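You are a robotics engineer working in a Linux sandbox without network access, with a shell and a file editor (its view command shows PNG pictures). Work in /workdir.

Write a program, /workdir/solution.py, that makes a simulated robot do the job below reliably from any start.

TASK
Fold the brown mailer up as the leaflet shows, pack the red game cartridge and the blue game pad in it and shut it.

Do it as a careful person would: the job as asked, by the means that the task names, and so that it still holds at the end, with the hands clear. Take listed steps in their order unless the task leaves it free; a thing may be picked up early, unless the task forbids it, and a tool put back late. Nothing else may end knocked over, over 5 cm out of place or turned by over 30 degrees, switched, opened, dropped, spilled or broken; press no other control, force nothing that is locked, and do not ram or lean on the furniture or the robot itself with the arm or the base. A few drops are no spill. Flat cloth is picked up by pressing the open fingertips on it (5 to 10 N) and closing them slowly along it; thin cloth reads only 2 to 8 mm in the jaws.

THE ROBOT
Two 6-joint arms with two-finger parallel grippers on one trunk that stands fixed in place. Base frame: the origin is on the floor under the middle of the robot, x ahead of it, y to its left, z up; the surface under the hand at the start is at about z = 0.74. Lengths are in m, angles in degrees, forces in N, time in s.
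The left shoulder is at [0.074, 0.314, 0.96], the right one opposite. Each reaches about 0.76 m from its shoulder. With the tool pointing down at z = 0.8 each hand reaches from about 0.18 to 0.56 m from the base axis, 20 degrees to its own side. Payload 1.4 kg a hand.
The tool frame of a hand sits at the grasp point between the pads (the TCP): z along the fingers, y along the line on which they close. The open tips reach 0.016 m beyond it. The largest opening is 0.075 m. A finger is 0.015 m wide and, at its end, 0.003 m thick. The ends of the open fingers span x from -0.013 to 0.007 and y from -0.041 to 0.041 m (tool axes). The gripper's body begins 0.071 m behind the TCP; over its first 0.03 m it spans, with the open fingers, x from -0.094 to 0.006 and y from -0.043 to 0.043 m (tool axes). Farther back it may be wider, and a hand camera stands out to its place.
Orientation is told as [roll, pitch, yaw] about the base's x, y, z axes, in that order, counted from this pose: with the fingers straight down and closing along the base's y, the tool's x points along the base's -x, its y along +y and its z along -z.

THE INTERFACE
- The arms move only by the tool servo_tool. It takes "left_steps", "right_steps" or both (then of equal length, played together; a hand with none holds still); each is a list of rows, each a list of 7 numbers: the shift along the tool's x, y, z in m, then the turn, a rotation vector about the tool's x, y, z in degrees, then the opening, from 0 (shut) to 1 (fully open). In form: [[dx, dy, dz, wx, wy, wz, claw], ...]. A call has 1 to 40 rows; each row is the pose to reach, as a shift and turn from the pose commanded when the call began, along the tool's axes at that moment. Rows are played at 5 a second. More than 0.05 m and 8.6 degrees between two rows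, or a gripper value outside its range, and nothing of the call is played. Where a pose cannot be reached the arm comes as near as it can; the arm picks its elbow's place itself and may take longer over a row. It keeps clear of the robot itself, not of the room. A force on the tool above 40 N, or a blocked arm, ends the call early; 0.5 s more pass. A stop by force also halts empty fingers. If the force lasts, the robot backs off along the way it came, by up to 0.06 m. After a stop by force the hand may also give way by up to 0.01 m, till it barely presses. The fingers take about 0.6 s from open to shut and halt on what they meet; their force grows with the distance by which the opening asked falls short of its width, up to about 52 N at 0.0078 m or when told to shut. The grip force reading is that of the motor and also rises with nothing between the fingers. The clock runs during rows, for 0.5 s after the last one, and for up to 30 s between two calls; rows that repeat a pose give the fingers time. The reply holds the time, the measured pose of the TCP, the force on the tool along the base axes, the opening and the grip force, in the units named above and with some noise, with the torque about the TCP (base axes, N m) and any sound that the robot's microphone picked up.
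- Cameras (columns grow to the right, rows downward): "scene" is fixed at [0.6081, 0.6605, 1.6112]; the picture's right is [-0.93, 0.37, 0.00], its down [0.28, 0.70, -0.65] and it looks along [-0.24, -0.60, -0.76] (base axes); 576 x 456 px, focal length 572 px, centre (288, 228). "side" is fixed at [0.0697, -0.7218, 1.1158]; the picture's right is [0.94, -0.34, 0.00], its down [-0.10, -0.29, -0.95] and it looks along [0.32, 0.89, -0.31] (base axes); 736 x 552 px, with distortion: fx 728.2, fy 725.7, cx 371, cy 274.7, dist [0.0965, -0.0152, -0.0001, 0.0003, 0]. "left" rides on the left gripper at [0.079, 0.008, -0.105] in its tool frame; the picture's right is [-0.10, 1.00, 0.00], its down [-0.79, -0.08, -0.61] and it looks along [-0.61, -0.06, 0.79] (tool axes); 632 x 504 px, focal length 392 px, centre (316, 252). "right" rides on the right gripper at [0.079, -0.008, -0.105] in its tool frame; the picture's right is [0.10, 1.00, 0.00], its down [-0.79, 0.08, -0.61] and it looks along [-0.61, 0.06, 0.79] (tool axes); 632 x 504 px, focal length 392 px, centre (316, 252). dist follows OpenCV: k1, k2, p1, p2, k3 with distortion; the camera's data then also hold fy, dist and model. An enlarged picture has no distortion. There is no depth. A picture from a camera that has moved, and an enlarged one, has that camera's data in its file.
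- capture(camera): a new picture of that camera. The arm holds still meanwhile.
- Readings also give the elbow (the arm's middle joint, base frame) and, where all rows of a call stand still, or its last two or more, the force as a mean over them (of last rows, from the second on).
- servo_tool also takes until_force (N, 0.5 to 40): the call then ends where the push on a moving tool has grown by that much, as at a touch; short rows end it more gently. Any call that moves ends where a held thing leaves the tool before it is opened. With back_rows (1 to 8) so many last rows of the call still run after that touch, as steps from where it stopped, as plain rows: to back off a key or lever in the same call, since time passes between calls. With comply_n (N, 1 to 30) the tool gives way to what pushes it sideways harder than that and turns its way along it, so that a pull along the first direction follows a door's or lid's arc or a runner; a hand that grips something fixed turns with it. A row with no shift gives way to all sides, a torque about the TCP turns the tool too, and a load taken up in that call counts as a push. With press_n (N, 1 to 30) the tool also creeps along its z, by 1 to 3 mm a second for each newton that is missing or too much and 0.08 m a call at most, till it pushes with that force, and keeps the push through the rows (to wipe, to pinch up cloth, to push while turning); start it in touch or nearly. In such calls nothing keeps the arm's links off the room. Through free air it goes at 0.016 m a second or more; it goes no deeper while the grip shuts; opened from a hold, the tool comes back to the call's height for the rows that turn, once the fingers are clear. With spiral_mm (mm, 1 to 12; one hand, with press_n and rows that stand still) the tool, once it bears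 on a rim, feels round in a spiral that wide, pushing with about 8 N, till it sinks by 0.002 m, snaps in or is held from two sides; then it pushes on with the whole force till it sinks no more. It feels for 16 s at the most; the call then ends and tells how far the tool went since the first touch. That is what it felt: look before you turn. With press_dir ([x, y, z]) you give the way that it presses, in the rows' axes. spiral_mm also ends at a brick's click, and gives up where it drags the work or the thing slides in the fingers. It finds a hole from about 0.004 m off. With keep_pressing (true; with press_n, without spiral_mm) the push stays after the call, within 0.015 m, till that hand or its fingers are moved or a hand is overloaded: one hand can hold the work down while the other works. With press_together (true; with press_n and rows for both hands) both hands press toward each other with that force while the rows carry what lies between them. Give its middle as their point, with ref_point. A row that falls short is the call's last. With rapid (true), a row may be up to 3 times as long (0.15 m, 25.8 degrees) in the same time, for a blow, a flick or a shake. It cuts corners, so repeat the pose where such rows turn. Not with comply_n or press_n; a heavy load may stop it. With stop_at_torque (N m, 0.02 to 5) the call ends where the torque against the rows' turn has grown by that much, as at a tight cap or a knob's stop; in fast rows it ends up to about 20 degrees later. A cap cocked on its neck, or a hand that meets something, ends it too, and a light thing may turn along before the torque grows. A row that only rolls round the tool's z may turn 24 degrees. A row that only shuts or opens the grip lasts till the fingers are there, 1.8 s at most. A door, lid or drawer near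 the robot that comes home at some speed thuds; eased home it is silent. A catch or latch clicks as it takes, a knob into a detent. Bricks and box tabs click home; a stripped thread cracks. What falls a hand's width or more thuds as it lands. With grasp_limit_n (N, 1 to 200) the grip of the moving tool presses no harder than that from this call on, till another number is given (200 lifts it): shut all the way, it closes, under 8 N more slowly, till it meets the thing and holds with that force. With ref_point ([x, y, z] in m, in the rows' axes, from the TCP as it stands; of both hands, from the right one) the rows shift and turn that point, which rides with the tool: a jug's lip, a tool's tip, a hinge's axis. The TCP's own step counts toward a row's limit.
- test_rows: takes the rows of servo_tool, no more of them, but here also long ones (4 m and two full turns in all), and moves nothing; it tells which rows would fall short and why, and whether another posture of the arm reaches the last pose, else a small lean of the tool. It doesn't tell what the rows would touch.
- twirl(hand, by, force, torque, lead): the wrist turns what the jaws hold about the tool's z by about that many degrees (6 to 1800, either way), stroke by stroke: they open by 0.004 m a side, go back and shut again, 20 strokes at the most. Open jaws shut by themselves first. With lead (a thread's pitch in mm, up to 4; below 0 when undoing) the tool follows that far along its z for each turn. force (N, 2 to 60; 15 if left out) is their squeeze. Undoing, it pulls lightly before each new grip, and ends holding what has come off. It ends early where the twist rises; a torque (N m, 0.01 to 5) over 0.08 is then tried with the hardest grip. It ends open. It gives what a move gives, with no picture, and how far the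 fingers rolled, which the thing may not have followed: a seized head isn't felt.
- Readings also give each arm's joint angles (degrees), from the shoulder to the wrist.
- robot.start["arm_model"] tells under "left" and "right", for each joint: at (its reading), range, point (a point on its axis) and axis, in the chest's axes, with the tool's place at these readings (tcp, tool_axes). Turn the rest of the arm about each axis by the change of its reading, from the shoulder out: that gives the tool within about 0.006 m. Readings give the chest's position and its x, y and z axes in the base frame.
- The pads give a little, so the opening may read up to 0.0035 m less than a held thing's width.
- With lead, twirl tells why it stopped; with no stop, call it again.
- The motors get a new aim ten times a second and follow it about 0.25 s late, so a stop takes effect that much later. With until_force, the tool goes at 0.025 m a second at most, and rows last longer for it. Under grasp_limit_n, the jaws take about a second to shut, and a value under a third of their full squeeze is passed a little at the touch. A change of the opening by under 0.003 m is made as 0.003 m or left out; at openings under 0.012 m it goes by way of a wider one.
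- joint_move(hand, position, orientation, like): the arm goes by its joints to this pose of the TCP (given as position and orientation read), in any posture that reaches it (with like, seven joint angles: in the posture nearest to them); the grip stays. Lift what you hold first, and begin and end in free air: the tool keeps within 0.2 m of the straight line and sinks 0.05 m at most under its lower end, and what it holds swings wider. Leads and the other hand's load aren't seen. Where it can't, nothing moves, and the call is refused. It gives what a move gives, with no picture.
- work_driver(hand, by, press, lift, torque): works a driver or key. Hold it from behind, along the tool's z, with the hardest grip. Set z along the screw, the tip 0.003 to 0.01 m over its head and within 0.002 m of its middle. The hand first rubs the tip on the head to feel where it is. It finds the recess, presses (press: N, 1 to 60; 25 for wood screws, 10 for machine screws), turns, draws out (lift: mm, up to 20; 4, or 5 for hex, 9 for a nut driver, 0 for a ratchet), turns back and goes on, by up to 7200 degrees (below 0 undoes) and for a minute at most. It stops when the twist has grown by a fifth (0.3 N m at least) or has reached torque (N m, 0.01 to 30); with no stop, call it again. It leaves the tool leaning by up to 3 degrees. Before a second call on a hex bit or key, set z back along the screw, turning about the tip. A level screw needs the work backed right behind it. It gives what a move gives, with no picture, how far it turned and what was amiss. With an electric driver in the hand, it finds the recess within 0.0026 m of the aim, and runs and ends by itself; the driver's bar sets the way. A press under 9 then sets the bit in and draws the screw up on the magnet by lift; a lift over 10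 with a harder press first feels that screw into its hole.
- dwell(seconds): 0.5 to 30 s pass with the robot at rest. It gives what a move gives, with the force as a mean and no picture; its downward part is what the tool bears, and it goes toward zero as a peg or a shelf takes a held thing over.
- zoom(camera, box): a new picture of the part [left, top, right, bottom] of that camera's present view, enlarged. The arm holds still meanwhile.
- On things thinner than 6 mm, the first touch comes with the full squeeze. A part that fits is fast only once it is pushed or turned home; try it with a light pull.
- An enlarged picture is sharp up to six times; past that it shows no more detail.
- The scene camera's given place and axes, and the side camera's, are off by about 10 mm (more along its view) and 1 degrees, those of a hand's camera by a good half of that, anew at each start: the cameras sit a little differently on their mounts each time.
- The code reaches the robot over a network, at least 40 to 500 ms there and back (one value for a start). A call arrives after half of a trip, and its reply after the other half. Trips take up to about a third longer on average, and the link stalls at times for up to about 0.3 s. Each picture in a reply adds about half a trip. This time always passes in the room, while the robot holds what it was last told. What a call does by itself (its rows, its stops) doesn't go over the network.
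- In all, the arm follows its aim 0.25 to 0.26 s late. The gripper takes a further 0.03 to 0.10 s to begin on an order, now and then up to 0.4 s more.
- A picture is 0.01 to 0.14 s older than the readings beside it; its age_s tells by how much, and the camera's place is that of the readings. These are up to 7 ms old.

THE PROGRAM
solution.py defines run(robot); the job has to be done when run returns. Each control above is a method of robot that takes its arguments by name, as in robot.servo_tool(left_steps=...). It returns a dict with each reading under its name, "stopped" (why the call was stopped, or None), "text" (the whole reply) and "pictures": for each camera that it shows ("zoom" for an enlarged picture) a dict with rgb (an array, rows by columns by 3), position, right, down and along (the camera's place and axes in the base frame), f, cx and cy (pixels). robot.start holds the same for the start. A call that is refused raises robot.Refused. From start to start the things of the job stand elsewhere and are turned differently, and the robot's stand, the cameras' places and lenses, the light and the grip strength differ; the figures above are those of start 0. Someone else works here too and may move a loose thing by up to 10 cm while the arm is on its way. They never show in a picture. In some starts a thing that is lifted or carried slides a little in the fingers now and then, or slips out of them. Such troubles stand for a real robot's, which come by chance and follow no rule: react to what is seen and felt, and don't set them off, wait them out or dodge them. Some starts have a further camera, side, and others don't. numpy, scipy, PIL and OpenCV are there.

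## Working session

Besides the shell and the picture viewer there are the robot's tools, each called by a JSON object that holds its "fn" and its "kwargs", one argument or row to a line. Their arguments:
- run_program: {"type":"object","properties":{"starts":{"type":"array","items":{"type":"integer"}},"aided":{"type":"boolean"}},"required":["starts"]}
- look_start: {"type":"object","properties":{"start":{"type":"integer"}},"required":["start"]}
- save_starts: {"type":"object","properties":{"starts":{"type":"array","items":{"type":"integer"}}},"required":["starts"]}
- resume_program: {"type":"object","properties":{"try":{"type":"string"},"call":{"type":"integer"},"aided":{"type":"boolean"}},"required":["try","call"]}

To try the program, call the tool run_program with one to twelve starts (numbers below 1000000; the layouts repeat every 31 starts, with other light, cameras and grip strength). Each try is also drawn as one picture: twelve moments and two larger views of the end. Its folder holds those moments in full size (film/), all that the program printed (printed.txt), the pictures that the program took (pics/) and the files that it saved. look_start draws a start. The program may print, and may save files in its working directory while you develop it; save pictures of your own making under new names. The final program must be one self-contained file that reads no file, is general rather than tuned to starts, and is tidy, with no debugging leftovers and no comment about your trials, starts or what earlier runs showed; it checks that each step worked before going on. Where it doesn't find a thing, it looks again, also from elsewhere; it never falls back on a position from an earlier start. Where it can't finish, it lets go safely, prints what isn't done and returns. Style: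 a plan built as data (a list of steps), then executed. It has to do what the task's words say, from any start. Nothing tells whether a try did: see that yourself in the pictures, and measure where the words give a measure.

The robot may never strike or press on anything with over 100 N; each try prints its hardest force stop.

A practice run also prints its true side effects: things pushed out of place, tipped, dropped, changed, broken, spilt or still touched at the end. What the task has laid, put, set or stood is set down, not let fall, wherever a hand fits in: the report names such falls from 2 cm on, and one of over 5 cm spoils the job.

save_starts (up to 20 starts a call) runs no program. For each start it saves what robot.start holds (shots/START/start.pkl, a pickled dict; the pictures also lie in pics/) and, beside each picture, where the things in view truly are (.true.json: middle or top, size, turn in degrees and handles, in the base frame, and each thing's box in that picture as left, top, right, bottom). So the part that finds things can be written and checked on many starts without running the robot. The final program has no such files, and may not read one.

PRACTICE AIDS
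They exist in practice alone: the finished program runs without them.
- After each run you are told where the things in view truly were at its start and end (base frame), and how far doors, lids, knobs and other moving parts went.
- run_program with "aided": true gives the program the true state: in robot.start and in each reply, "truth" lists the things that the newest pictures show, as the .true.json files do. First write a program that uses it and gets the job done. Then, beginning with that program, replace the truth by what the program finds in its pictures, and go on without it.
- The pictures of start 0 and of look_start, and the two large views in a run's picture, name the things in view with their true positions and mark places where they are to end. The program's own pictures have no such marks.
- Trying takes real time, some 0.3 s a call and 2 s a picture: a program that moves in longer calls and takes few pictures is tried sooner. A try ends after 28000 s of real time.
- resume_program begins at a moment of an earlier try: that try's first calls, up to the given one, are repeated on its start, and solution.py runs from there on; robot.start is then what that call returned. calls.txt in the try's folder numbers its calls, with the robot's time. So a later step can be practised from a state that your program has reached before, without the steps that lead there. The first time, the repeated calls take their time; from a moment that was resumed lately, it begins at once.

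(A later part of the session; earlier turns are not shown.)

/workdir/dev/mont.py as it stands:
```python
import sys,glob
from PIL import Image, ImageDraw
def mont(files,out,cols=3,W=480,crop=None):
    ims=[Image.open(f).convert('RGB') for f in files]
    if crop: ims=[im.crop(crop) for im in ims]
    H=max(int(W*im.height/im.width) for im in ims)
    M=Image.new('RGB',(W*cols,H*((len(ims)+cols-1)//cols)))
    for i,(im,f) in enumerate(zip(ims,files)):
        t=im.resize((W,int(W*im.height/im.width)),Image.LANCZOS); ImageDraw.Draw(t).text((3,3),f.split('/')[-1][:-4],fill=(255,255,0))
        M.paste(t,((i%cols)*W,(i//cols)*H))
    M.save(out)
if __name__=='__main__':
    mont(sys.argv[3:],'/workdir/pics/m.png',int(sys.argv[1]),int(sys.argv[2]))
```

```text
truly, at the end (base frame, m): brown mailer middle [0.394, -0.006, 0.741], turned -91.0 degrees; red game cartridge middle [0.405, -0.013, 0.751], turned -1.0 degrees; brown mailer inside top [0.398, -0.006, 0.743], turned -91.0 degrees; blue game pad middle [0.393, -0.003, 0.767], turned 2.0 degrees; brown mailer left wall top middle [0.396, 0.075, 0.8], turned to 85.5 degrees (shut 90.0, open 0.0); brown mailer right wall top middle [0.392, -0.086, 0.8], turned to 88.3 degrees (shut 90.0, open 0.0); brown mailer left front ear middle [0.368, 0.075, 0.769], turned to 89.4 degrees (shut 90.0, open 0.0); brown mailer right front ear middle [0.364, -0.085, 0.769], turned to 89.4 degrees (shut 90.0, open 0.0); brown mailer left outer wall middle [0.396, 0.078, 0.771], turned to 89.5 degrees (shut 90.0, open 0.0); brown mailer right outer wall middle [0.392, -0.089, 0.771], turned to 89.5 degrees (shut 90.0, open 0.0); brown mailer left inner wall middle [0.396, 0.071, 0.772], turned to 93.8 degrees (shut 90.0, open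 0.0); brown mailer right inner wall middle [0.392, -0.082, 0.772], turned to 91.0 degrees (shut 90.0, open 0.0); brown mailer left lid wing middle [0.397, 0.064, 0.776], turned to 97.2 degrees (shut 90.0, open 0.0); brown mailer right lid wing middle [0.394, -0.074, 0.776], turned to 98.9 degrees (shut 90.0, open 0.0); brown mailer left back ear middle [0.423, 0.074, 0.769], turned to 89.4 degrees (shut 90.0, open 0.0); brown mailer right back ear middle [0.419, -0.086, 0.769], turned to 89.4 degrees (shut 90.0, open 0.0)
truly, parts that move: brown mailer left front ear turns from 90 (shut) to 0 (open) degrees: -0 at the start, -49.3 to 149 on the way, 89.4 at the end; brown mailer left wall top turns from 90 (shut) to 0 (open) degrees: -0 at the start, -0 to 99 on the way, 85.5 at the end; brown mailer left inner wall turns from 90 (shut) to 0 (open) degrees: -0 at the start, -0 to 111.6 on the way, 93.8 at the end; brown mailer left outer wall turns from 90 (shut) to 0 (open) degrees: -0 at the start, -0 to 90.2 on the way, 89.5 at the end; brown mailer front wall turns from 90 (shut) to 0 (open) degrees: 0 at the start, -0.1 to 153.9 on the way, 89.1 at the end; brown mailer left back ear turns from 90 (shut) to 0 (open) degrees: 0 at the start, -10.8 to 152.1 on the way, 89.4 at the end; brown mailer tuck flap turns from 90 (shut) to 0 (open) degrees: -0 at the start, -0 to 116.4 on the way, 88 at the end; brown mailer right front ear turns from 90 (shut) to 0 (open) degrees: -0 at the start, -49.3 to 148.1 on the way, 89.4 at the end
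pack the cartridge: the red game cartridge is not in the fingers
The mailer is folded, packed and shut.

start 190: the program ran to its end; ended at 1113 s after 478 calls; force stops 0; side effects: none; picture: runs/076_start190/film.png
truly, at the start (base frame, m): brown mailer middle [0.467, 0.05, 0.741], turned 113.0 degrees; red game cartridge middle [0.541, 0.358, 0.748], turned 136.0 degrees; brown mailer inside top [0.463, 0.049, 0.743], turned 113.0 degrees; blue game pad middle [0.509, -0.253, 0.748], turned 129.0 degrees; brown mailer right wall top middle [0.409, 0.183, 0.741], turned to -0.0 degrees (shut 90.0, open 0.0); brown mailer right inner wall middle [0.396, 0.212, 0.741], turned to 0.0 degrees (shut 90.0, open 0.0); brown mailer right back ear middle [0.356, 0.113, 0.741], turned to 0.0 degrees (shut 90.0, open 0.0); brown mailer right outer wall middle [0.422, 0.154, 0.741], turned to -0.0 degrees (shut 90.0, open 0.0); brown mailer right lid wing middle [0.288, 0.074, 0.741], turned to 0.0 degrees (shut 90.0, open 0.0); brown mailer right front ear middle [0.496, 0.174, 0.741], turned to -0.0 degrees (shut 90.0, open 0.0); brown mailer back wall middle [0.395, 0.019, 0.741], turned to -0.0 degrees (shut 90.0, open 0.0); brown mailer lid middle [0.325, -0.011, 0.741], turned to -0.0 degrees (shut 90.0, open 0.0); brown mailer front wall middle [0.538, 0.081, 0.741], turned to 0.0 degrees (shut 90.0, open 0.0); brown mailer tuck flap middle [0.258, -0.04, 0.741], turned to -0.0 degrees (shut 90.0, open 0.0); brown mailer left back ear middle [0.437, -0.073, 0.741], turned to 0.0 degrees (shut 90.0, open 0.0); brown mailer left lid wing middle [0.362, -0.096, 0.741], turned to 0.0 degrees (shut 90.0, open 0.0)
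truly, at the end (base frame, m): brown mailer middle [0.394, 0.006, 0.741], turned -85.0 degrees; red game cartridge middle [0.406, 0.001, 0.751], turned 6.0 degrees; brown mailer inside top [0.398, 0.006, 0.743], turned -85.0 degrees; blue game pad middle [0.392, 0.005, 0.767], turned -173.0 degrees; brown mailer left wall top middle [0.387, 0.086, 0.8], turned to 86.0 degrees (shut 90.0, open 0.0); brown mailer right wall top middle [0.402, -0.074, 0.799], turned to 92.8 degrees (shut 90.0, open 0.0); brown mailer right front ear middle [0.374, -0.076, 0.769], turned to 89.4 degrees (shut 90.0, open 0.0); brown mailer left front ear middle [0.359, 0.083, 0.769], turned to 89.4 degrees (shut 90.0, open 0.0); brown mailer left outer wall middle [0.386, 0.089, 0.771], turned to 89.5 degrees (shut 90.0, open 0.0); brown mailer right outer wall middle [0.402, -0.077, 0.771], turned to 89.5 degrees (shut 90.0, open 0.0); brown mailer left inner wall middle [0.387, 0.082, 0.772], turned to 93.3 degrees (shut 90.0, open 0.0); brown mailer left lid wing middle [0.389, 0.075, 0.776], turned to 96.8 degrees (shut 90.0, open 0.0); brown mailer right inner wall middle [0.402, -0.07, 0.771], turned to 86.4 degrees (shut 90.0, open 0.0); brown mailer left back ear middle [0.414, 0.088, 0.769], turned to 89.4 degrees (shut 90.0, open 0.0); brown mailer right lid wing middle [0.402, -0.065, 0.776], turned to 91.6 degrees (shut 90.0, open 0.0); brown mailer right back ear middle [0.429, -0.071, 0.769], turned to 89.4 degrees (shut 90.0, open 0.0)
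truly, parts that move: brown mailer right wall top turns from 90 (shut) to 0 (open) degrees: -0 at the start, -0.1 to 99.4 on the way, 92.8 at the end; brown mailer right inner wall turns from 90 (shut) to 0 (open) degrees: 0 at the start, -0.1 to 110.2 on the way, 86.4 at the end; brown mailer right back ear turns from 90 (shut) to 0 (open) degrees: 0 at the start, 0 to 147 on the way, 89.4 at the end; brown mailer right outer wall turns from 90 (shut) to 0 (open) degrees: -0 at the start, -1.5 to 90.4 on the way, 89.5 at the end; brown mailer right lid wing turns from 90 (shut) to 0 (open) degrees: 0 at the start, 0 to 155.5 on the way, 91.6 at the end; brown mailer right front ear turns from 90 (shut) to 0 (open) degrees: -0 at the start, -45.4 to 147.7 on the way, 89.4 at the end; brown mailer back wall turns from 90 (shut) to 0 (open) degrees: -0 at the start, -0.1 to 128.4 on the way, 91.3 at the end; brown mailer lid turns from 90 (shut) to 0 (open) degrees: -0 at the start, -5.8 to 91.5 on the way, 91.5 at the end
The mailer is folded, packed and shut.

start 191: the program ran to its end; ended at 1501 s after 623 calls; force stops 0; side effects: none; picture: runs/076_start191/film.png
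truly, at the start (base frame, m): brown mailer middle [0.294, -0.028, 0.741], turned -103.0 degrees; red game cartridge middle [0.41, 0.248, 0.748], turned -61.0 degrees; brown mailer inside top [0.298, -0.029, 0.743], turned -103.0 degrees; blue game pad middle [0.48, -0.279, 0.748], turned -91.0 degrees; brown mailer left outer wall middle [0.319, 0.082, 0.741], turned to -0.0 degrees (shut 90.0, open 0.0); brown mailer right back ear middle [0.346, -0.144, 0.741], turned to 0.0 degrees (shut 90.0, open 0.0); brown mailer left wall top middle [0.327, 0.113, 0.741], turned to -0.0 degrees (shut 90.0, open 0.0); brown mailer left inner wall middle [0.334, 0.144, 0.741], turned to -0.0 degrees (shut 90.0, open 0.0); brown mailer right lid wing middle [0.424, -0.153, 0.741], turned to 0.0 degrees (shut 90.0, open 0.0); brown mailer left front ear middle [0.242, 0.088, 0.741], turned to -0.0 degrees (shut 90.0, open 0.0); brown mailer left back ear middle [0.391, 0.054, 0.741], turned to 0.0 degrees (shut 90.0, open 0.0); brown mailer right wall top middle [0.262, -0.169, 0.741], turned to -0.0 degrees (shut 90.0, open 0.0); brown mailer right inner wall middle [0.255, -0.2, 0.741], turned to -0.0 degrees (shut 90.0, open 0.0); brown mailer right outer wall middle [0.269, -0.138, 0.741], turned to -0.0 degrees (shut 90.0, open 0.0); brown mailer front wall middle [0.219, -0.011, 0.741], turned to 0.0 degrees (shut 90.0, open 0.0); brown mailer back wall middle [0.371, -0.045, 0.741], turned to -0.0 degrees (shut 90.0, open 0.0)
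truly, at the end (base frame, m): brown mailer middle [0.387, 0.033, 0.741], turned -79.0 degrees; red game cartridge middle [0.448, 0.361, 0.748], turned -87.0 degrees; brown mailer inside top [0.391, 0.034, 0.743], turned -79.0 degrees; blue game pad middle [0.489, -0.331, 0.748], turned -86.0 degrees; brown mailer left inner wall middle [0.353, 0.207, 0.743], turned to 0.2 degrees (shut 90.0, open 0.0); brown mailer left wall top middle [0.359, 0.176, 0.742], turned to 0.6 degrees (shut 90.0, open 0.0); brown mailer left lid wing middle [0.448, 0.14, 0.842], turned to 1.1 degrees (shut 90.0, open 0.0); brown mailer left front ear middle [0.31, 0.12, 0.768], turned to -18.7 degrees (shut 90.0, open 0.0); brown mailer right wall top middle [0.411, -0.088, 0.788], turned to 25.6 degrees (shut 90.0, open 0.0); brown mailer left outer wall middle [0.365, 0.144, 0.742], turned to 0.3 degrees (shut 90.0, open 0.0); brown mailer left back ear middle [0.424, 0.144, 0.768], turned to 0.4 degrees (shut 90.0, open 0.0); brown mailer right inner wall middle [0.406, -0.063, 0.802], turned to 83.1 degrees (shut 90.0, open 0.0); brown mailer right front ear middle [0.372, -0.054, 0.771], turned to 80.9 degrees (shut 90.0, open 0.0); brown mailer right outer wall middle [0.407, -0.068, 0.763], turned to 47.8 degrees (shut 90.0, open 0.0); brown mailer right lid wing middle [0.484, -0.042, 0.842], turned to -0.7 degrees (shut 90.0, open 0.0); brown mailer right back ear middle [0.439, -0.038, 0.774], turned to 89.4 degrees (shut 90.0, open 0.0)
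truly, parts that move: brown mailer left outer wall turns from 90 (shut) to 0 (open) degrees: -0 at the start, -0 to 8.4 on the way, 0.3 at the end; brown mailer right back ear turns from 90 (shut) to 0 (open) degrees: 0 at the start, 0 to 154.5 on the way, 89.4 at the end; brown mailer left wall top turns from 90 (shut) to 0 (open) degrees: -0 at the start, -0 to 6.3 on the way, 0.6 at the end; brown mailer left inner wall turns from 90 (shut) to 0 (open) degrees: -0 at the start, -0 to 0.6 on the way, 0.2 at the end; brown mailer right lid wing turns from 90 (shut) to 0 (open) degrees: 0 at the start, -0.8 to 10.2 on the way, -0.7 at the end; brown mailer left front ear turns from 90 (shut) to 0 (open) degrees: -0 at the start, -50.3 to -0 on the way, -18.7 at the end; brown mailer left back ear turns from 90 (shut) to 0 (open) degrees: 0 at the start, -11.1 to 2.7 on the way, 0.4 at the end; brown mailer right wall top turns from 90 (shut) to 0 (open) degrees: -0 at the start, -7.8 to 97.5 on the way, 25.6 at the end
clear the cartridge away: the red game cartridge is not in the fingers
fold the right side: the right outer wall stands at 49 degrees
fold the right side: the right outer wall stands at 46 degrees
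fold the right side: the right outer wall stands at 41 degrees
fold the right side: the right outer wall stands at 47 degrees
Not done: fold the right side; fold the left front ear in; fold the left back ear in; fold the left side; pack the cartridge; pack the pad; fold the right wing in; fold the left wing in; bend the flap in; shut the lid

start 192: the program ran to its end; ended at 1035 s after 512 calls; force stops 1, the hardest at 40 N; side effects: none; picture: runs/076_start192/film.png
truly, at the start (base frame, m): brown mailer middle [0.382, -0.158, 0.741], turned -97.0 degrees; red game cartridge middle [0.489, 0.054, 0.748], turned 25.0 degrees; brown mailer inside top [0.386, -0.158, 0.743], turned -97.0 degrees; blue game pad middle [0.473, -0.368, 0.748], turned -60.0 degrees; folded yellow t-shirt middle [0.536, 0.625, 0.771], turned -89.0 degrees; folded yellow t-shirt middle [0.528, 0.617, 0.75], turned -91.0 degrees; brown mailer right inner wall middle [0.36, -0.333, 0.741], turned to -0.0 degrees (shut 90.0, open 0.0); brown mailer right wall top middle [0.364, -0.301, 0.741], turned to -0.0 degrees (shut 90.0, open 0.0); brown mailer right front ear middle [0.293, -0.249, 0.741], turned to -0.0 degrees (shut 90.0, open 0.0); brown mailer right outer wall middle [0.368, -0.269, 0.741], turned to -0.0 degrees (shut 90.0, open 0.0); brown mailer left inner wall middle [0.403, 0.017, 0.741], turned to -0.0 degrees (shut 90.0, open 0.0)
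truly, at the end (base frame, m): brown mailer middle [0.39, -0.001, 0.741], turned -85.0 degrees; red game cartridge middle [0.398, -0.007, 0.751], turned 5.0 degrees; brown mailer inside top [0.394, -0.001, 0.743], turned -85.0 degrees; blue game pad middle [0.388, 0.0, 0.767], turned 7.0 degrees; brown mailer left wall top middle [0.383, 0.078, 0.8], turned to 87.3 degrees (shut 90.0, open 0.0); brown mailer right wall top middle [0.397, -0.081, 0.799], turned to 92.8 degrees (shut 90.0, open 0.0); brown mailer right front ear middle [0.369, -0.084, 0.769], turned to 89.4 degrees (shut 90.0, open 0.0); brown mailer left front ear middle [0.355, 0.076, 0.769], turned to 89.4 degrees (shut 90.0, open 0.0); brown mailer left outer wall middle [0.382, 0.082, 0.771], turned to 89.5 degrees (shut 90.0, open 0.0); brown mailer right outer wall middle [0.397, -0.085, 0.771], turned to 89.5 degrees (shut 90.0, open 0.0); brown mailer left inner wall middle [0.383, 0.075, 0.772], turned to 92.0 degrees (shut 90.0, open 0.0); brown mailer right inner wall middle [0.397, -0.078, 0.771], turned to 86.5 degrees (shut 90.0, open 0.0); brown mailer left lid wing middle [0.385, 0.068, 0.776], turned to 96.8 degrees (shut 90.0, open 0.0); brown mailer right lid wing middle [0.397, -0.071, 0.776], turned to 95.2 degrees (shut 90.0, open 0.0); brown mailer left back ear middle [0.41, 0.081, 0.769], turned to 89.4 degrees (shut 90.0, open 0.0); brown mailer right back ear middle [0.424, -0.079, 0.769], turned to 89.4 degrees (shut 90.0, open 0.0)
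truly, parts that move: brown mailer right inner wall turns from 90 (shut) to 0 (open) degrees: -0 at the start, -0 to 106.3 on the way, 86.5 at the end; brown mailer right wall top turns from 90 (shut) to 0 (open) degrees: -0 at the start, -0 to 99.3 on the way, 92.8 at the end; brown mailer right front ear turns from 90 (shut) to 0 (open) degrees: -0 at the start, -47.3 to 152.8 on the way, 89.4 at the end; brown mailer right outer wall turns from 90 (shut) to 0 (open) degrees: -0 at the start, -0 to 90.4 on the way, 89.5 at the end; brown mailer left inner wall turns from 90 (shut) to 0 (open) degrees: -0 at the start, -0 to 110.5 on the way, 92 at the end; brown mailer left wall top turns from 90 (shut) to 0 (open) degrees: -0 at the start, -0 to 99.1 on the way, 87.3 at the end; brown mailer left front ear turns from 90 (shut) to 0 (open) degrees: -0 at the start, -47.3 to 145.7 on the way, 89.4 at the end; brown mailer left outer wall turns from 90 (shut) to 0 (open) degrees: -0 at the start, -0 to 90.4 on the way, 89.5 at the end
raise the back wall: stopped in row 3 (left hand): the force on the tool passed its limit at 40 N (the readings are from after the stop)
The mailer is folded, packed and shut.

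start 193: the program ran to its end; ended at 1079 s after 489 calls; force stops 0; side effects: none; picture: runs/076_start193/film.png
truly, at the start (base frame, m): brown mailer middle [0.48, -0.096, 0.741], turned 96.0 degrees; red game cartridge middle [0.491, 0.301, 0.748], turned -23.0 degrees; brown mailer inside top [0.476, -0.097, 0.743], turned 96.0 degrees; blue game pad middle [0.412, -0.279, 0.748], turned -128.0 degrees; brown mailer left lid wing middle [0.337, -0.206, 0.741], turned to 0.0 degrees (shut 90.0, open 0.0); brown mailer tuck flap middle [0.255, -0.121, 0.741], turned to -0.0 degrees (shut 90.0, open 0.0); brown mailer lid middle [0.327, -0.113, 0.741], turned to -0.0 degrees (shut 90.0, open 0.0); brown mailer left back ear middle [0.415, -0.205, 0.741], turned to 0.0 degrees (shut 90.0, open 0.0); brown mailer back wall middle [0.403, -0.105, 0.741], turned to -0.0 degrees (shut 90.0, open 0.0); folded yellow t-shirt middle [0.536, 0.675, 0.771], turned -89.0 degrees; brown mailer right lid wing middle [0.316, -0.021, 0.741], turned to 0.0 degrees (shut 90.0, open 0.0); folded yellow t-shirt middle [0.528, 0.667, 0.75], turned -91.0 degrees; brown mailer right back ear middle [0.393, -0.004, 0.741], turned to 0.0 degrees (shut 90.0, open 0.0); brown mailer left outer wall middle [0.493, -0.208, 0.741], turned to -0.0 degrees (shut 90.0, open 0.0); brown mailer left wall top middle [0.496, -0.24, 0.741], turned to -0.0 degrees (shut 90.0, open 0.0); brown mailer left inner wall middle [0.5, -0.271, 0.741], turned to -0.0 degrees (shut 90.0, open 0.0)
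truly, at the end (base frame, m): brown mailer middle [0.388, 0.01, 0.741], turned -85.0 degrees; red game cartridge middle [0.397, 0.005, 0.751], turned -175.0 degrees; brown mailer inside top [0.392, 0.011, 0.743], turned -85.0 degrees; blue game pad middle [0.387, 0.015, 0.767], turned 7.0 degrees; brown mailer left wall top middle [0.381, 0.09, 0.8], turned to 89.6 degrees (shut 90.0, open 0.0); brown mailer right wall top middle [0.395, -0.07, 0.8], turned to 89.5 degrees (shut 90.0, open 0.0); brown mailer left front ear middle [0.353, 0.088, 0.769], turned to 89.4 degrees (shut 90.0, open 0.0); brown mailer left outer wall middle [0.381, 0.094, 0.771], turned to 89.5 degrees (shut 90.0, open 0.0); brown mailer right front ear middle [0.367, -0.072, 0.769], turned to 89.4 degrees (shut 90.0, open 0.0); brown mailer left inner wall middle [0.382, 0.087, 0.771], turned to 89.7 degrees (shut 90.0, open 0.0); brown mailer right outer wall middle [0.395, -0.073, 0.771], turned to 89.5 degrees (shut 90.0, open 0.0); brown mailer left lid wing middle [0.384, 0.079, 0.776], turned to 98.5 degrees (shut 90.0, open 0.0); brown mailer left back ear middle [0.408, 0.093, 0.769], turned to 89.4 degrees (shut 90.0, open 0.0); brown mailer right inner wall middle [0.395, -0.066, 0.771], turned to 89.8 degrees (shut 90.0, open 0.0); brown mailer right lid wing middle [0.396, -0.059, 0.776], turned to 95.7 degrees (shut 90.0, open 0.0); brown mailer right back ear middle [0.422, -0.067, 0.769], turned to 89.4 degrees (shut 90.0, open 0.0)
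truly, parts that move: brown mailer left lid wing turns from 90 (shut) to 0 (open) degrees: 0 at the start, -0.1 to 167 on the way, 98.5 at the end; brown mailer tuck flap turns from 90 (shut) to 0 (open) degrees: -0 at the start, -0 to 116.4 on the way, 88 at the end; brown mailer lid turns from 90 (shut) to 0 (open) degrees: -0 at the start, -6.3 to 91.5 on the way, 91.5 at the end; brown mailer left back ear turns from 90 (shut) to 0 (open) degrees: 0 at the start, -10.9 to 149.4 on the way, 89.4 at the end; brown mailer back wall turns from 90 (shut) to 0 (open) degrees: -0 at the start, -0.1 to 128.5 on the way, 91.3 at the end; brown mailer right lid wing turns from 90 (shut) to 0 (open) degrees: 0 at the start, 0 to 162.2 on the way, 95.7 at the end; brown mailer right back ear turns from 90 (shut) to 0 (open) degrees: 0 at the start, 0 to 148.4 on the way, 89.4 at the end; brown mailer left outer wall turns from 90 (shut) to 0 (open) degrees: -0 at the start, -0 to 90.4 on the way, 89.5 at the end
The mailer is folded, packed and shut.

start 194: the program ran to its end; ended at 1217 s after 490 calls; force stops 0; side effects: none; picture: runs/076_start194/film.png
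truly, at the start (base frame, m): brown mailer middle [0.386, -0.126, 0.741], turned -73.0 degrees; red game cartridge middle [0.391, 0.191, 0.748], turned 139.0 degrees; brown mailer inside top [0.389, -0.125, 0.743], turned -73.0 degrees; blue game pad middle [0.445, -0.384, 0.748], turned 74.0 degrees; brown mailer right front ear middle [0.343, -0.245, 0.741], turned to -0.0 degrees (shut 90.0, open 0.0); brown mailer left inner wall middle [0.333, 0.042, 0.741], turned to -0.0 degrees (shut 90.0, open 0.0); brown mailer left wall top middle [0.342, 0.012, 0.741], turned to -0.0 degrees (shut 90.0, open 0.0); brown mailer left front ear middle [0.282, -0.052, 0.741], turned to -0.0 degrees (shut 90.0, open 0.0); brown mailer front wall middle [0.312, -0.149, 0.741], turned to 0.0 degrees (shut 90.0, open 0.0); brown mailer left outer wall middle [0.352, -0.018, 0.741], turned to -0.0 degrees (shut 90.0, open 0.0); brown mailer right outer wall middle [0.419, -0.233, 0.741], turned to -0.0 degrees (shut 90.0, open 0.0); brown mailer right wall top middle [0.429, -0.264, 0.741], turned to -0.0 degrees (shut 90.0, open 0.0); brown mailer right inner wall middle [0.439, -0.294, 0.741], turned to -0.0 degrees (shut 90.0, open 0.0); brown mailer left back ear middle [0.428, -0.006, 0.741], turned to 0.0 degrees (shut 90.0, open 0.0); brown mailer right back ear middle [0.489, -0.199, 0.741], turned to 0.0 degrees (shut 90.0, open 0.0); brown mailer back wall middle [0.46, -0.102, 0.741], turned to -0.0 degrees (shut 90.0, open 0.0)
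truly, at the end (base frame, m): brown mailer middle [0.393, -0.006, 0.741], turned -87.0 degrees; red game cartridge middle [0.403, -0.009, 0.751], turned 3.0 degrees; brown mailer inside top [0.397, -0.005, 0.743], turned -87.0 degrees; blue game pad middle [0.393, -0.004, 0.767], turned -175.0 degrees; brown mailer left wall top middle [0.389, 0.075, 0.799], turned to 93.2 degrees (shut 90.0, open 0.0); brown mailer right wall top middle [0.397, -0.086, 0.799], turned to 93.2 degrees (shut 90.0, open 0.0); brown mailer right front ear middle [0.369, -0.087, 0.769], turned to 89.4 degrees (shut 90.0, open 0.0); brown mailer left front ear middle [0.361, 0.073, 0.769], turned to 89.4 degrees (shut 90.0, open 0.0); brown mailer left outer wall middle [0.389, 0.078, 0.771], turned to 89.5 degrees (shut 90.0, open 0.0); brown mailer right outer wall middle [0.397, -0.089, 0.771], turned to 89.5 degrees (shut 90.0, open 0.0); brown mailer left inner wall middle [0.39, 0.071, 0.771], turned to 86.1 degrees (shut 90.0, open 0.0); brown mailer right inner wall middle [0.397, -0.082, 0.771], turned to 86.1 degrees (shut 90.0, open 0.0); brown mailer left lid wing middle [0.391, 0.065, 0.776], turned to 94.1 degrees (shut 90.0, open 0.0); brown mailer right lid wing middle [0.398, -0.076, 0.776], turned to 94.9 degrees (shut 90.0, open 0.0); brown mailer left back ear middle [0.416, 0.076, 0.769], turned to 89.4 degrees (shut 90.0, open 0.0); brown mailer right back ear middle [0.424, -0.084, 0.769], turned to 89.4 degrees (shut 90.0, open 0.0)
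truly, parts that move: brown mailer right front ear turns from 90 (shut) to 0 (open) degrees: -0 at the start, -47.9 to 149.2 on the way, 89.4 at the end; brown mailer left inner wall turns from 90 (shut) to 0 (open) degrees: -0 at the start, -0 to 110.8 on the way, 86.1 at the end; brown mailer left wall top turns from 90 (shut) to 0 (open) degrees: -0 at the start, -0 to 99.2 on the way, 93.2 at the end; brown mailer left front ear turns from 90 (shut) to 0 (open) degrees: -0 at the start, -47.9 to 146.3 on the way, 89.4 at the end; brown mailer front wall turns from 90 (shut) to 0 (open) degrees: 0 at the start, 0 to 153.5 on the way, 89.1 at the end; brown mailer left outer wall turns from 90 (shut) to 0 (open) degrees: -0 at the start, -0 to 90.4 on the way, 89.5 at the end; brown mailer right outer wall turns from 90 (shut) to 0 (open) degrees: -0 at the start, -0 to 90.3 on the way, 89.5 at the end; brown mailer right wall top turns from 90 (shut) to 0 (open) degrees: -0 at the start, -0 to 99 on the way, 93.2 at the end
The mailer is folded, packed and shut.

start 197: the program ran to its end; ended at 1140 s after 550 calls; force stops 0; side effects: none; picture: runs/076_start197/film.png
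truly, at the start (base frame, m): brown mailer middle [0.517, -0.023, 0.741], turned 129.0 degrees; red game cartridge middle [0.653, 0.237, 0.748], turned -9.0 degrees; brown mailer inside top [0.514, -0.025, 0.743], turned 129.0 degrees; blue game pad middle [0.764, -0.232, 0.748], turned -73.0 degrees; brown mailer tuck flap middle [0.341, -0.166, 0.741], turned to -0.0 degrees (shut 90.0, open 0.0); brown mailer lid middle [0.397, -0.12, 0.741], turned to -0.0 degrees (shut 90.0, open 0.0); brown mailer left lid wing middle [0.456, -0.192, 0.741], turned to 0.0 degrees (shut 90.0, open 0.0); brown mailer right lid wing middle [0.338, -0.048, 0.741], turned to 0.0 degrees (shut 90.0, open 0.0); brown mailer back wall middle [0.456, -0.072, 0.741], turned to -0.0 degrees (shut 90.0, open 0.0); brown mailer left back ear middle [0.522, -0.149, 0.741], turned to 0.0 degrees (shut 90.0, open 0.0); brown mailer right inner wall middle [0.405, 0.114, 0.741], turned to 0.0 degrees (shut 90.0, open 0.0); brown mailer right back ear middle [0.394, 0.007, 0.741], turned to 0.0 degrees (shut 90.0, open 0.0); brown mailer right wall top middle [0.425, 0.09, 0.741], turned to -0.0 degrees (shut 90.0, open 0.0); brown mailer right outer wall middle [0.446, 0.065, 0.741], turned to -0.0 degrees (shut 90.0, open 0.0); brown mailer left outer wall middle [0.588, -0.11, 0.741], turned to -0.0 degrees (shut 90.0, open 0.0); brown mailer left wall top middle [0.609, -0.135, 0.741], turned to -0.0 degrees (shut 90.0, open 0.0)
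truly, at the end (base frame, m): brown mailer middle [0.424, 0.002, 0.741], turned -91.0 degrees; red game cartridge middle [0.437, -0.007, 0.751], turned 179.0 degrees; brown mailer inside top [0.428, 0.002, 0.743], turned -91.0 degrees; blue game pad middle [0.423, 0.002, 0.767], turned 0.0 degrees; brown mailer left wall top middle [0.426, 0.082, 0.799], turned to 90.5 degrees (shut 90.0, open 0.0); brown mailer left front ear middle [0.397, 0.083, 0.769], turned to 89.4 degrees (shut 90.0, open 0.0); brown mailer right wall top middle [0.423, -0.078, 0.799], turned to 92.5 degrees (shut 90.0, open 0.0); brown mailer left outer wall middle [0.426, 0.086, 0.771], turned to 89.5 degrees (shut 90.0, open 0.0); brown mailer right front ear middle [0.395, -0.077, 0.769], turned to 89.4 degrees (shut 90.0, open 0.0); brown mailer left inner wall middle [0.425, 0.079, 0.771], turned to 88.8 degrees (shut 90.0, open 0.0); brown mailer right outer wall middle [0.423, -0.081, 0.771], turned to 89.5 degrees (shut 90.0, open 0.0); brown mailer left lid wing middle [0.427, 0.072, 0.776], turned to 95.3 degrees (shut 90.0, open 0.0); brown mailer right inner wall middle [0.423, -0.074, 0.771], turned to 86.8 degrees (shut 90.0, open 0.0); brown mailer right lid wing middle [0.425, -0.07, 0.776], turned to 88.9 degrees (shut 90.0, open 0.0); brown mailer left back ear middle [0.453, 0.082, 0.769], turned to 89.4 degrees (shut 90.0, open 0.0); brown mailer right back ear middle [0.45, -0.078, 0.769], turned to 89.4 degrees (shut 90.0, open 0.0)
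truly, parts that move: brown mailer tuck flap turns from 90 (shut) to 0 (open) degrees: -0 at the start, -0 to 125.5 on the way, 88.1 at the end; brown mailer lid turns from 90 (shut) to 0 (open) degrees: -0 at the start, -6.1 to 91.5 on the way, 91.5 at the end; brown mailer left lid wing turns from 90 (shut) to 0 (open) degrees: 0 at the start, -0.1 to 161.7 on the way, 95.3 at the end; brown mailer right lid wing turns from 90 (shut) to 0 (open) degrees: 0 at the start, 0 to 147.2 on the way, 88.9 at the end; brown mailer back wall turns from 90 (shut) to 0 (open) degrees: -0 at the start, -0.1 to 128.9 on the way, 91.3 at the end; brown mailer left back ear turns from 90 (shut) to 0 (open) degrees: 0 at the start, -10.6 to 140.6 on the way, 89.4 at the end; brown mailer right inner wall turns from 90 (shut) to 0 (open) degrees: 0 at the start, 0 to 107.7 on the way, 86.8 at the end; brown mailer right back ear turns from 90 (shut) to 0 (open) degrees: 0 at the start, 0 to 148.1 on the way, 89.4 at the end
shut the lid: the right hand cannot reach [505. -23. 792.]
The mailer is folded, packed and shut.
```

View /workdir/runs/076_start191/film.png

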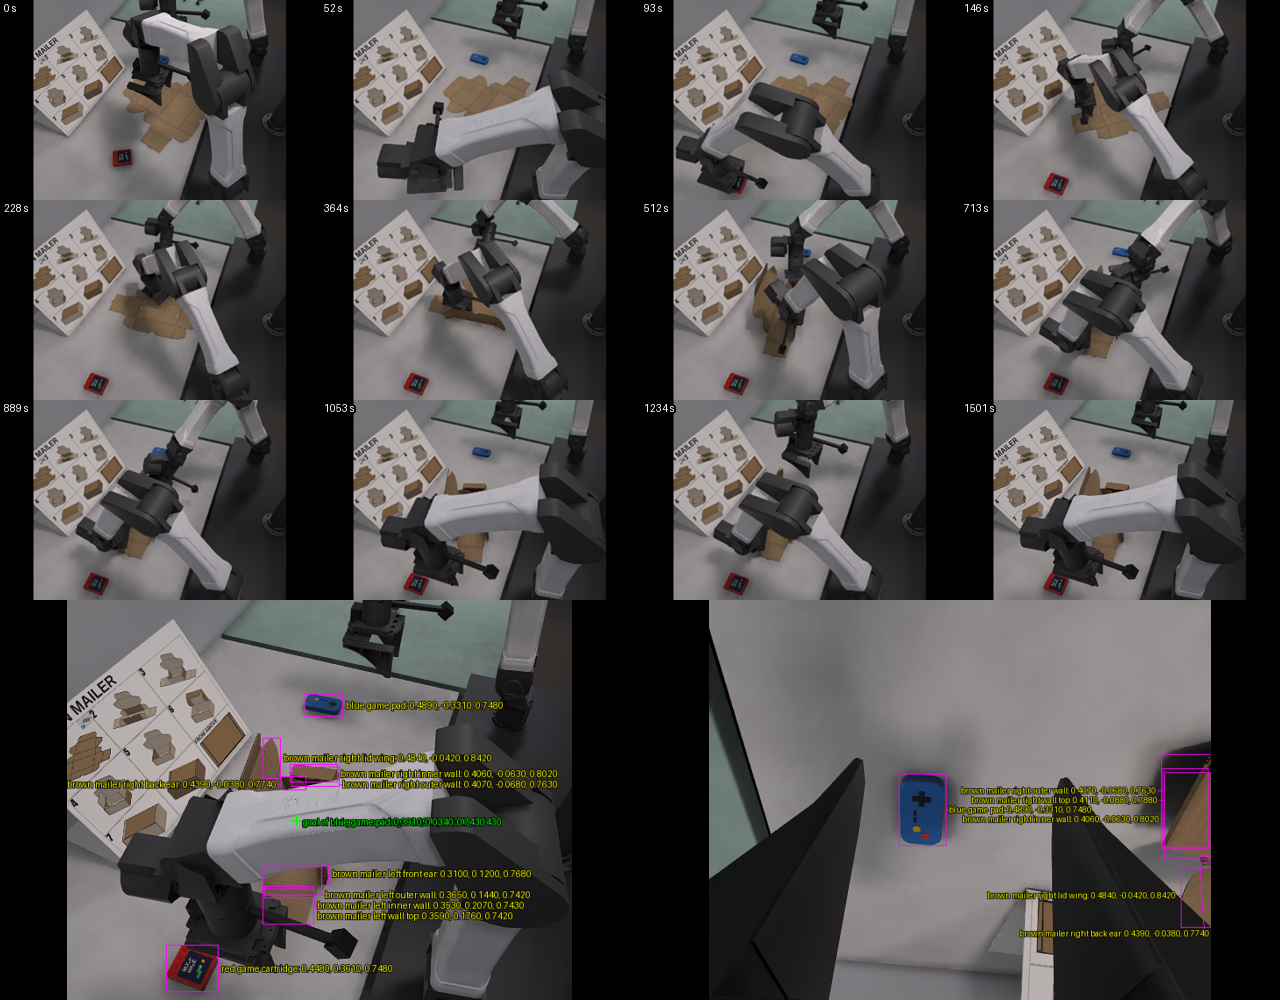

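```bash
cd /workdir; sed -n '73,128p;/def curl/,$p' src/g_fold.py; ls runs/076_start191/pics | grep png | tr '\n' ' '
```

```text
    def pinch(self, hand, pose, thickness=CARD):
        """Shut the fingers on card."""
        self.hands.go(hand, Stop(pose, 0), pace=5, rest=3)
        self.hold = Hold(hand, pose, 0, True)
        if not thickness / 2.5 < self.hands.opening(hand) < thickness + 4:
            raise Trouble(f"the {hand} hand missed the card")

    def wall_grip(self, wall, along, radius, angle, camera, pitch, slope=66):
        return beside(self.crease(wall, along), *polar(radius, angle), max(angle, slope), camera, pitch)

    def hold_wall(self, hand, wall, along, radius, pitch, upright_at=89):
        """Hold the front or the back wall upright by its end, and the mailer down with it if the table is under it."""
        side, weight = OUTWARD[hand], 8 if self.crease(wall)[0, 3] > self.edge else 1
        grip = lambda angle: self.wall_grip(wall, along * side, radius, angle, side, pitch)
        angle = self.belief.angle(wall)
        self.approach(hand, grip(angle), 24)
        self.hands.settle(hand, grip(angle), 1.5)
        self.pinch(hand, grip(angle))
        self.hands.go(hand, down(grip(upright_at), weight), pace=8)
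        self.hold = Hold(hand, grip(upright_at), weight, True)
        self.belief.expect(wall, upright_at, 1)
        for ear in (f"{side} {wall} ear" for side in HANDS):
            if self.belief.angle(ear) < -10:
                self.belief.expect(ear, -14, 6)
        self.note(hand, "holds")  # dev

    def hold_side(self, side):
        """Hold the mailer by a side wall that is finished."""
        crease = self.crease(side + " outer wall", -4)
        grip = beside(crease, -3.4, 36, 90, self.near_side(crease), 46)
        self.approach(side, grip, 30)
        self.hands.settle(side, grip, 1.5)
        self.pinch(side, grip, 9.5)
        self.hands.go(side, down(grip, 8), pace=8)
        self.hold = Hold(side, grip, 8, True)
        self.note(side, "holds")  # dev

    def sweep(self, hand, crease, path, start, end, push, most, step, tip=(0, 0, TIP), inward=0.0):
        """Lead a fingertip round a crease, pushing as hard as the panel has resisted so far."""
        angle = start
        for _ in range(int((end - start) / step) + 5):
            goal = min(angle + step, end)
            self.hands.go(hand, *[Stop(path(a), None, crease[:3, :3] @ np.insert(polar(-inward * (a < 65), a, -push), 1, 0))
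                                  for a in np.linspace(angle, goal, 4)[1:]], pace=9, rest=0)
            pose, force = self.hands.bearing(hand)
            x, _, z = place(inverse(crease) @ pose, tip)
            angle = goal + wrap(atan2(z, x) - goal)
            force = force @ crease[:3, :3]
            push = np.clip(force[2] * cos(angle) - force[0] * sin(angle) + 0.3 * (goal - angle > 3), 0, most)
            self.note(hand, f"sweep {goal:.0f}", crease, tip)  # dev
            if angle > end - 2.5:
                break
        return angle

    # ------------------------------------------------------------ the blank lies across

    def curl(self, side, start, lean):
        """The path on which one finger leads the inner wall over and down, while the other comes to the outer wall."""
        for angle, out in np.linspace((start, lean), (150, 0), 15):
            x, z = np.array((0, 58)) + polar(6.7, 90 + angle / 2) + polar(34, 90 + angle, 3)
            opening = max(np.interp(angle, (10, 60), (0, 1)) * (np.interp(angle, (110, 150), (12, CARD / 2)) - x), 0)
            force = np.array(polar(0, 90 + angle, -2.6)) * (np.interp(angle, (110, 150), (1, 0)), 1)
            yield self.astride(side, z, opening, x + opening, np.interp(angle, (0, 50), (70, 90)), force, out)

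    def roll_side(self, side):
        """Roll a side over its ears, from wherever it stands, and end with the fingers astride it."""
        outer, top, inner = (self.belief.angle(f"{side} {name}") for name in SIDE_CREASES)
        if top + inner < 30:
            self.raise_side(side)
            path = list(self.curl(side, 10, 0))
        else:
            path = [self.astride(side, 40, 27, 8)] if top + inner > 160 else list(self.curl(side, min(top + inner - 15, 85), 90 - outer))
            self.approach(side, path[0].pose, path[0].grip)
        self.hands.go(side, *path, pace=5, rest=0)
        self.note(side, "curled", self.crease(side + " outer wall", -14))  # dev
        for crease, angle in zip((*SIDE_CREASES, "front ear", "back ear"), (90, 75, 105, 90, 90)):
            self.belief.expect(f"{side} {crease}", angle, 3 if angle == 90 else 10)

    def locked(self, side):
        """Whether the tab of a side has been heard to click."""
        return self.hands.clicks > self.clicks_before.setdefault(side, self.hands.clicks)

    def squeeze_side(self, side):
        """Squeeze the double wall lightly near its foot and slide the fingers down it, which draws the tab into its slot."""
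        hands = self.hands
        hands.go(side, self.astride(side, 20, 27))
        hands.settle(side, self.astride(side, 20, 27).pose, 1.5)
        for opening, limit in ((0, 7), (8.5, 200)) * 3:
            shut = lambda z, force: self.astride(side, z, 9.5, force=(0, -force))._replace(grip=opening)
            hands.go(side, self.astride(side, 20, 14), pace=3)
            for z, force in ((20, 0), (16, 11), (16, 18)):
                if not self.locked(side):
                    hands.go(side, shut(z, force), pace=5, rest=4, limit=limit)
                    self.note(side, f"slide {limit} {force} z{hands.bearing(side)[0][2, 3] - TABLE - TIP:.0f} g{hands.reply[side + '_gripper_force']}")  # dev
            hands.go(side, shut(14, 0), limit=limit)
            if self.locked(side):
                break
        hands.go(side, self.astride(side, 14, 16, 3.5), self.astride(side, 14, 22, 6), pace=2, rest=0)
        hands.go(side, self.astride(side, 80, 22, 6), rest=0)
        self.note(side, "up")  # dev

    def press_top(self, side):
        """Push the top of a double wall down till its tab is home."""
        top = lambda z, force=0: self.astride(side, z, 0, -4.5, force=(0, -force))
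        self.hands.go(side, top(80), top(66))
        self.hands.settle(side, top(66).pose, 1.5)
        self.hands.go(side, top(61, 4), top(61, 13), rest=4)
        self.note(side, "pressed")  # dev
        self.hands.go(side, top(61), top(90), pace=20)

    def fold_side(self, side):
        """Raise a side, roll it over the ears and lock its tab."""
        if not self.locked(side):
            self.roll_side(side)
            self.squeeze_side(side)
        self.press_top(side)
        if self.locked(side):
            for crease in SIDE_CREASES:
                self.belief.expect(f"{side} {crease}", 90, 3)

    def check_side(self, side):
        """Make sure that a side stands and that its tab was heard to click."""
        self.check({side + " outer wall": (78, 102)})
        if not self.locked(side):
            raise Trouble(f"the {side} tab did not click")
000_left.png 000_right.png 000_scene.png 000_side.png 005_left.png 007_right.png 011_scene.png 013_left.png 016_left.png 018_left.png 022_right.png 025_right.png 027_scene.png 030_left.png 032_left.png 043_left.png 045_left.png 048_left.png 062_left.png 064_scene.png 066_right.png 068_right.png 083_right.png 090_left.png 101_left.png 110_left.png 121_left.png 127_left.png 130_left.png 135_right.png 154_right.png 157_right.png 163_left.png 165_left.png 186_left.png 191_right.png 203_right.png 207_left.png 211_right.png 224_right.png 229_right.png 237_right.png 242_left.png 246_left.png 260_left.png 262_left.png 269_right.png 271_right.png 281_right.png 289_left.png 298_right.png 309_right.png 311_right.png 314_right.png 366_right.png 369_right.png 371_right.png 378_right.png 380_right.png 383_right.png 385_right.png 389_left.png 397_left.png 404_left.png 410_right.png 412_right.png 414_right.png 416_right.png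 467_right.png 469_right.png 471_right.png 473_right.png 481_scene.png 483_right.png 485_right.png 487_right.png 489_right.png 491_right.png 494_right.png 496_right.png 498_right.png 505_left.png 513_left.png 517_left.png 524_right.png 527_right.png 572_right.png 575_right.png 577_right.png 579_right.png 581_right.png 590_right.png 592_right.png 594_right.png 596_right.png 600_left.png 603_left.png 611_left.png 616_left.png 622_right.png 669_right.png 671_right.png 673_right.png 675_right.png 
```

```bash
cd /workdir/runs/076_start191/pics && python3 ../../../dev/mont.py 4 400 281_right.png 298_right.png 309_right.png 311_right.png 314_right.png 366_right.png 369_right.png 371_right.png 378_right.png 410_right.png 416_right.png 467_right.png; awk '$1>=275 && $1<=335' ../calls.txt | awk '{printf "%s:%s%s ", $1,$2,($4=="servo_tool"?"":"("$4")")}'
```

```text
275:595.9 276:598.3 277:599.6 278:606.2 279:607.9 280:609.0 281:610.1 282:611.3 283:613.7 284:615.7 285:620.0 286:623.3 287:626.1 288:627.6 289:629.4 290:633.7 291:637.1 292:639.8 293:642.0 294:643.9 295:648.3 296:651.6 297:654.4 298:656.4 299:658.6 300:663.0 301:666.4 302:669.1 303:670.6 304:672.6 305:676.9 306:680.3 307:683.0 308:684.6 309:686.3 310:690.6 311:694.0 312:696.7 313:698.3 314:700.3 315:702.0 316:703.2 317:706.5 318:708.9 319:712.3 320:712.6(capture) 321:716.5 322:716.7(capture) 323:719.1 324:719.3(capture) 325:723.4 326:724.6 327:726.3 328:727.7 329:737.0 330:741.9 331:742.1(capture) 332:745.9 333:746.1(capture) 334:751.3 335:751.5(capture) 
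```

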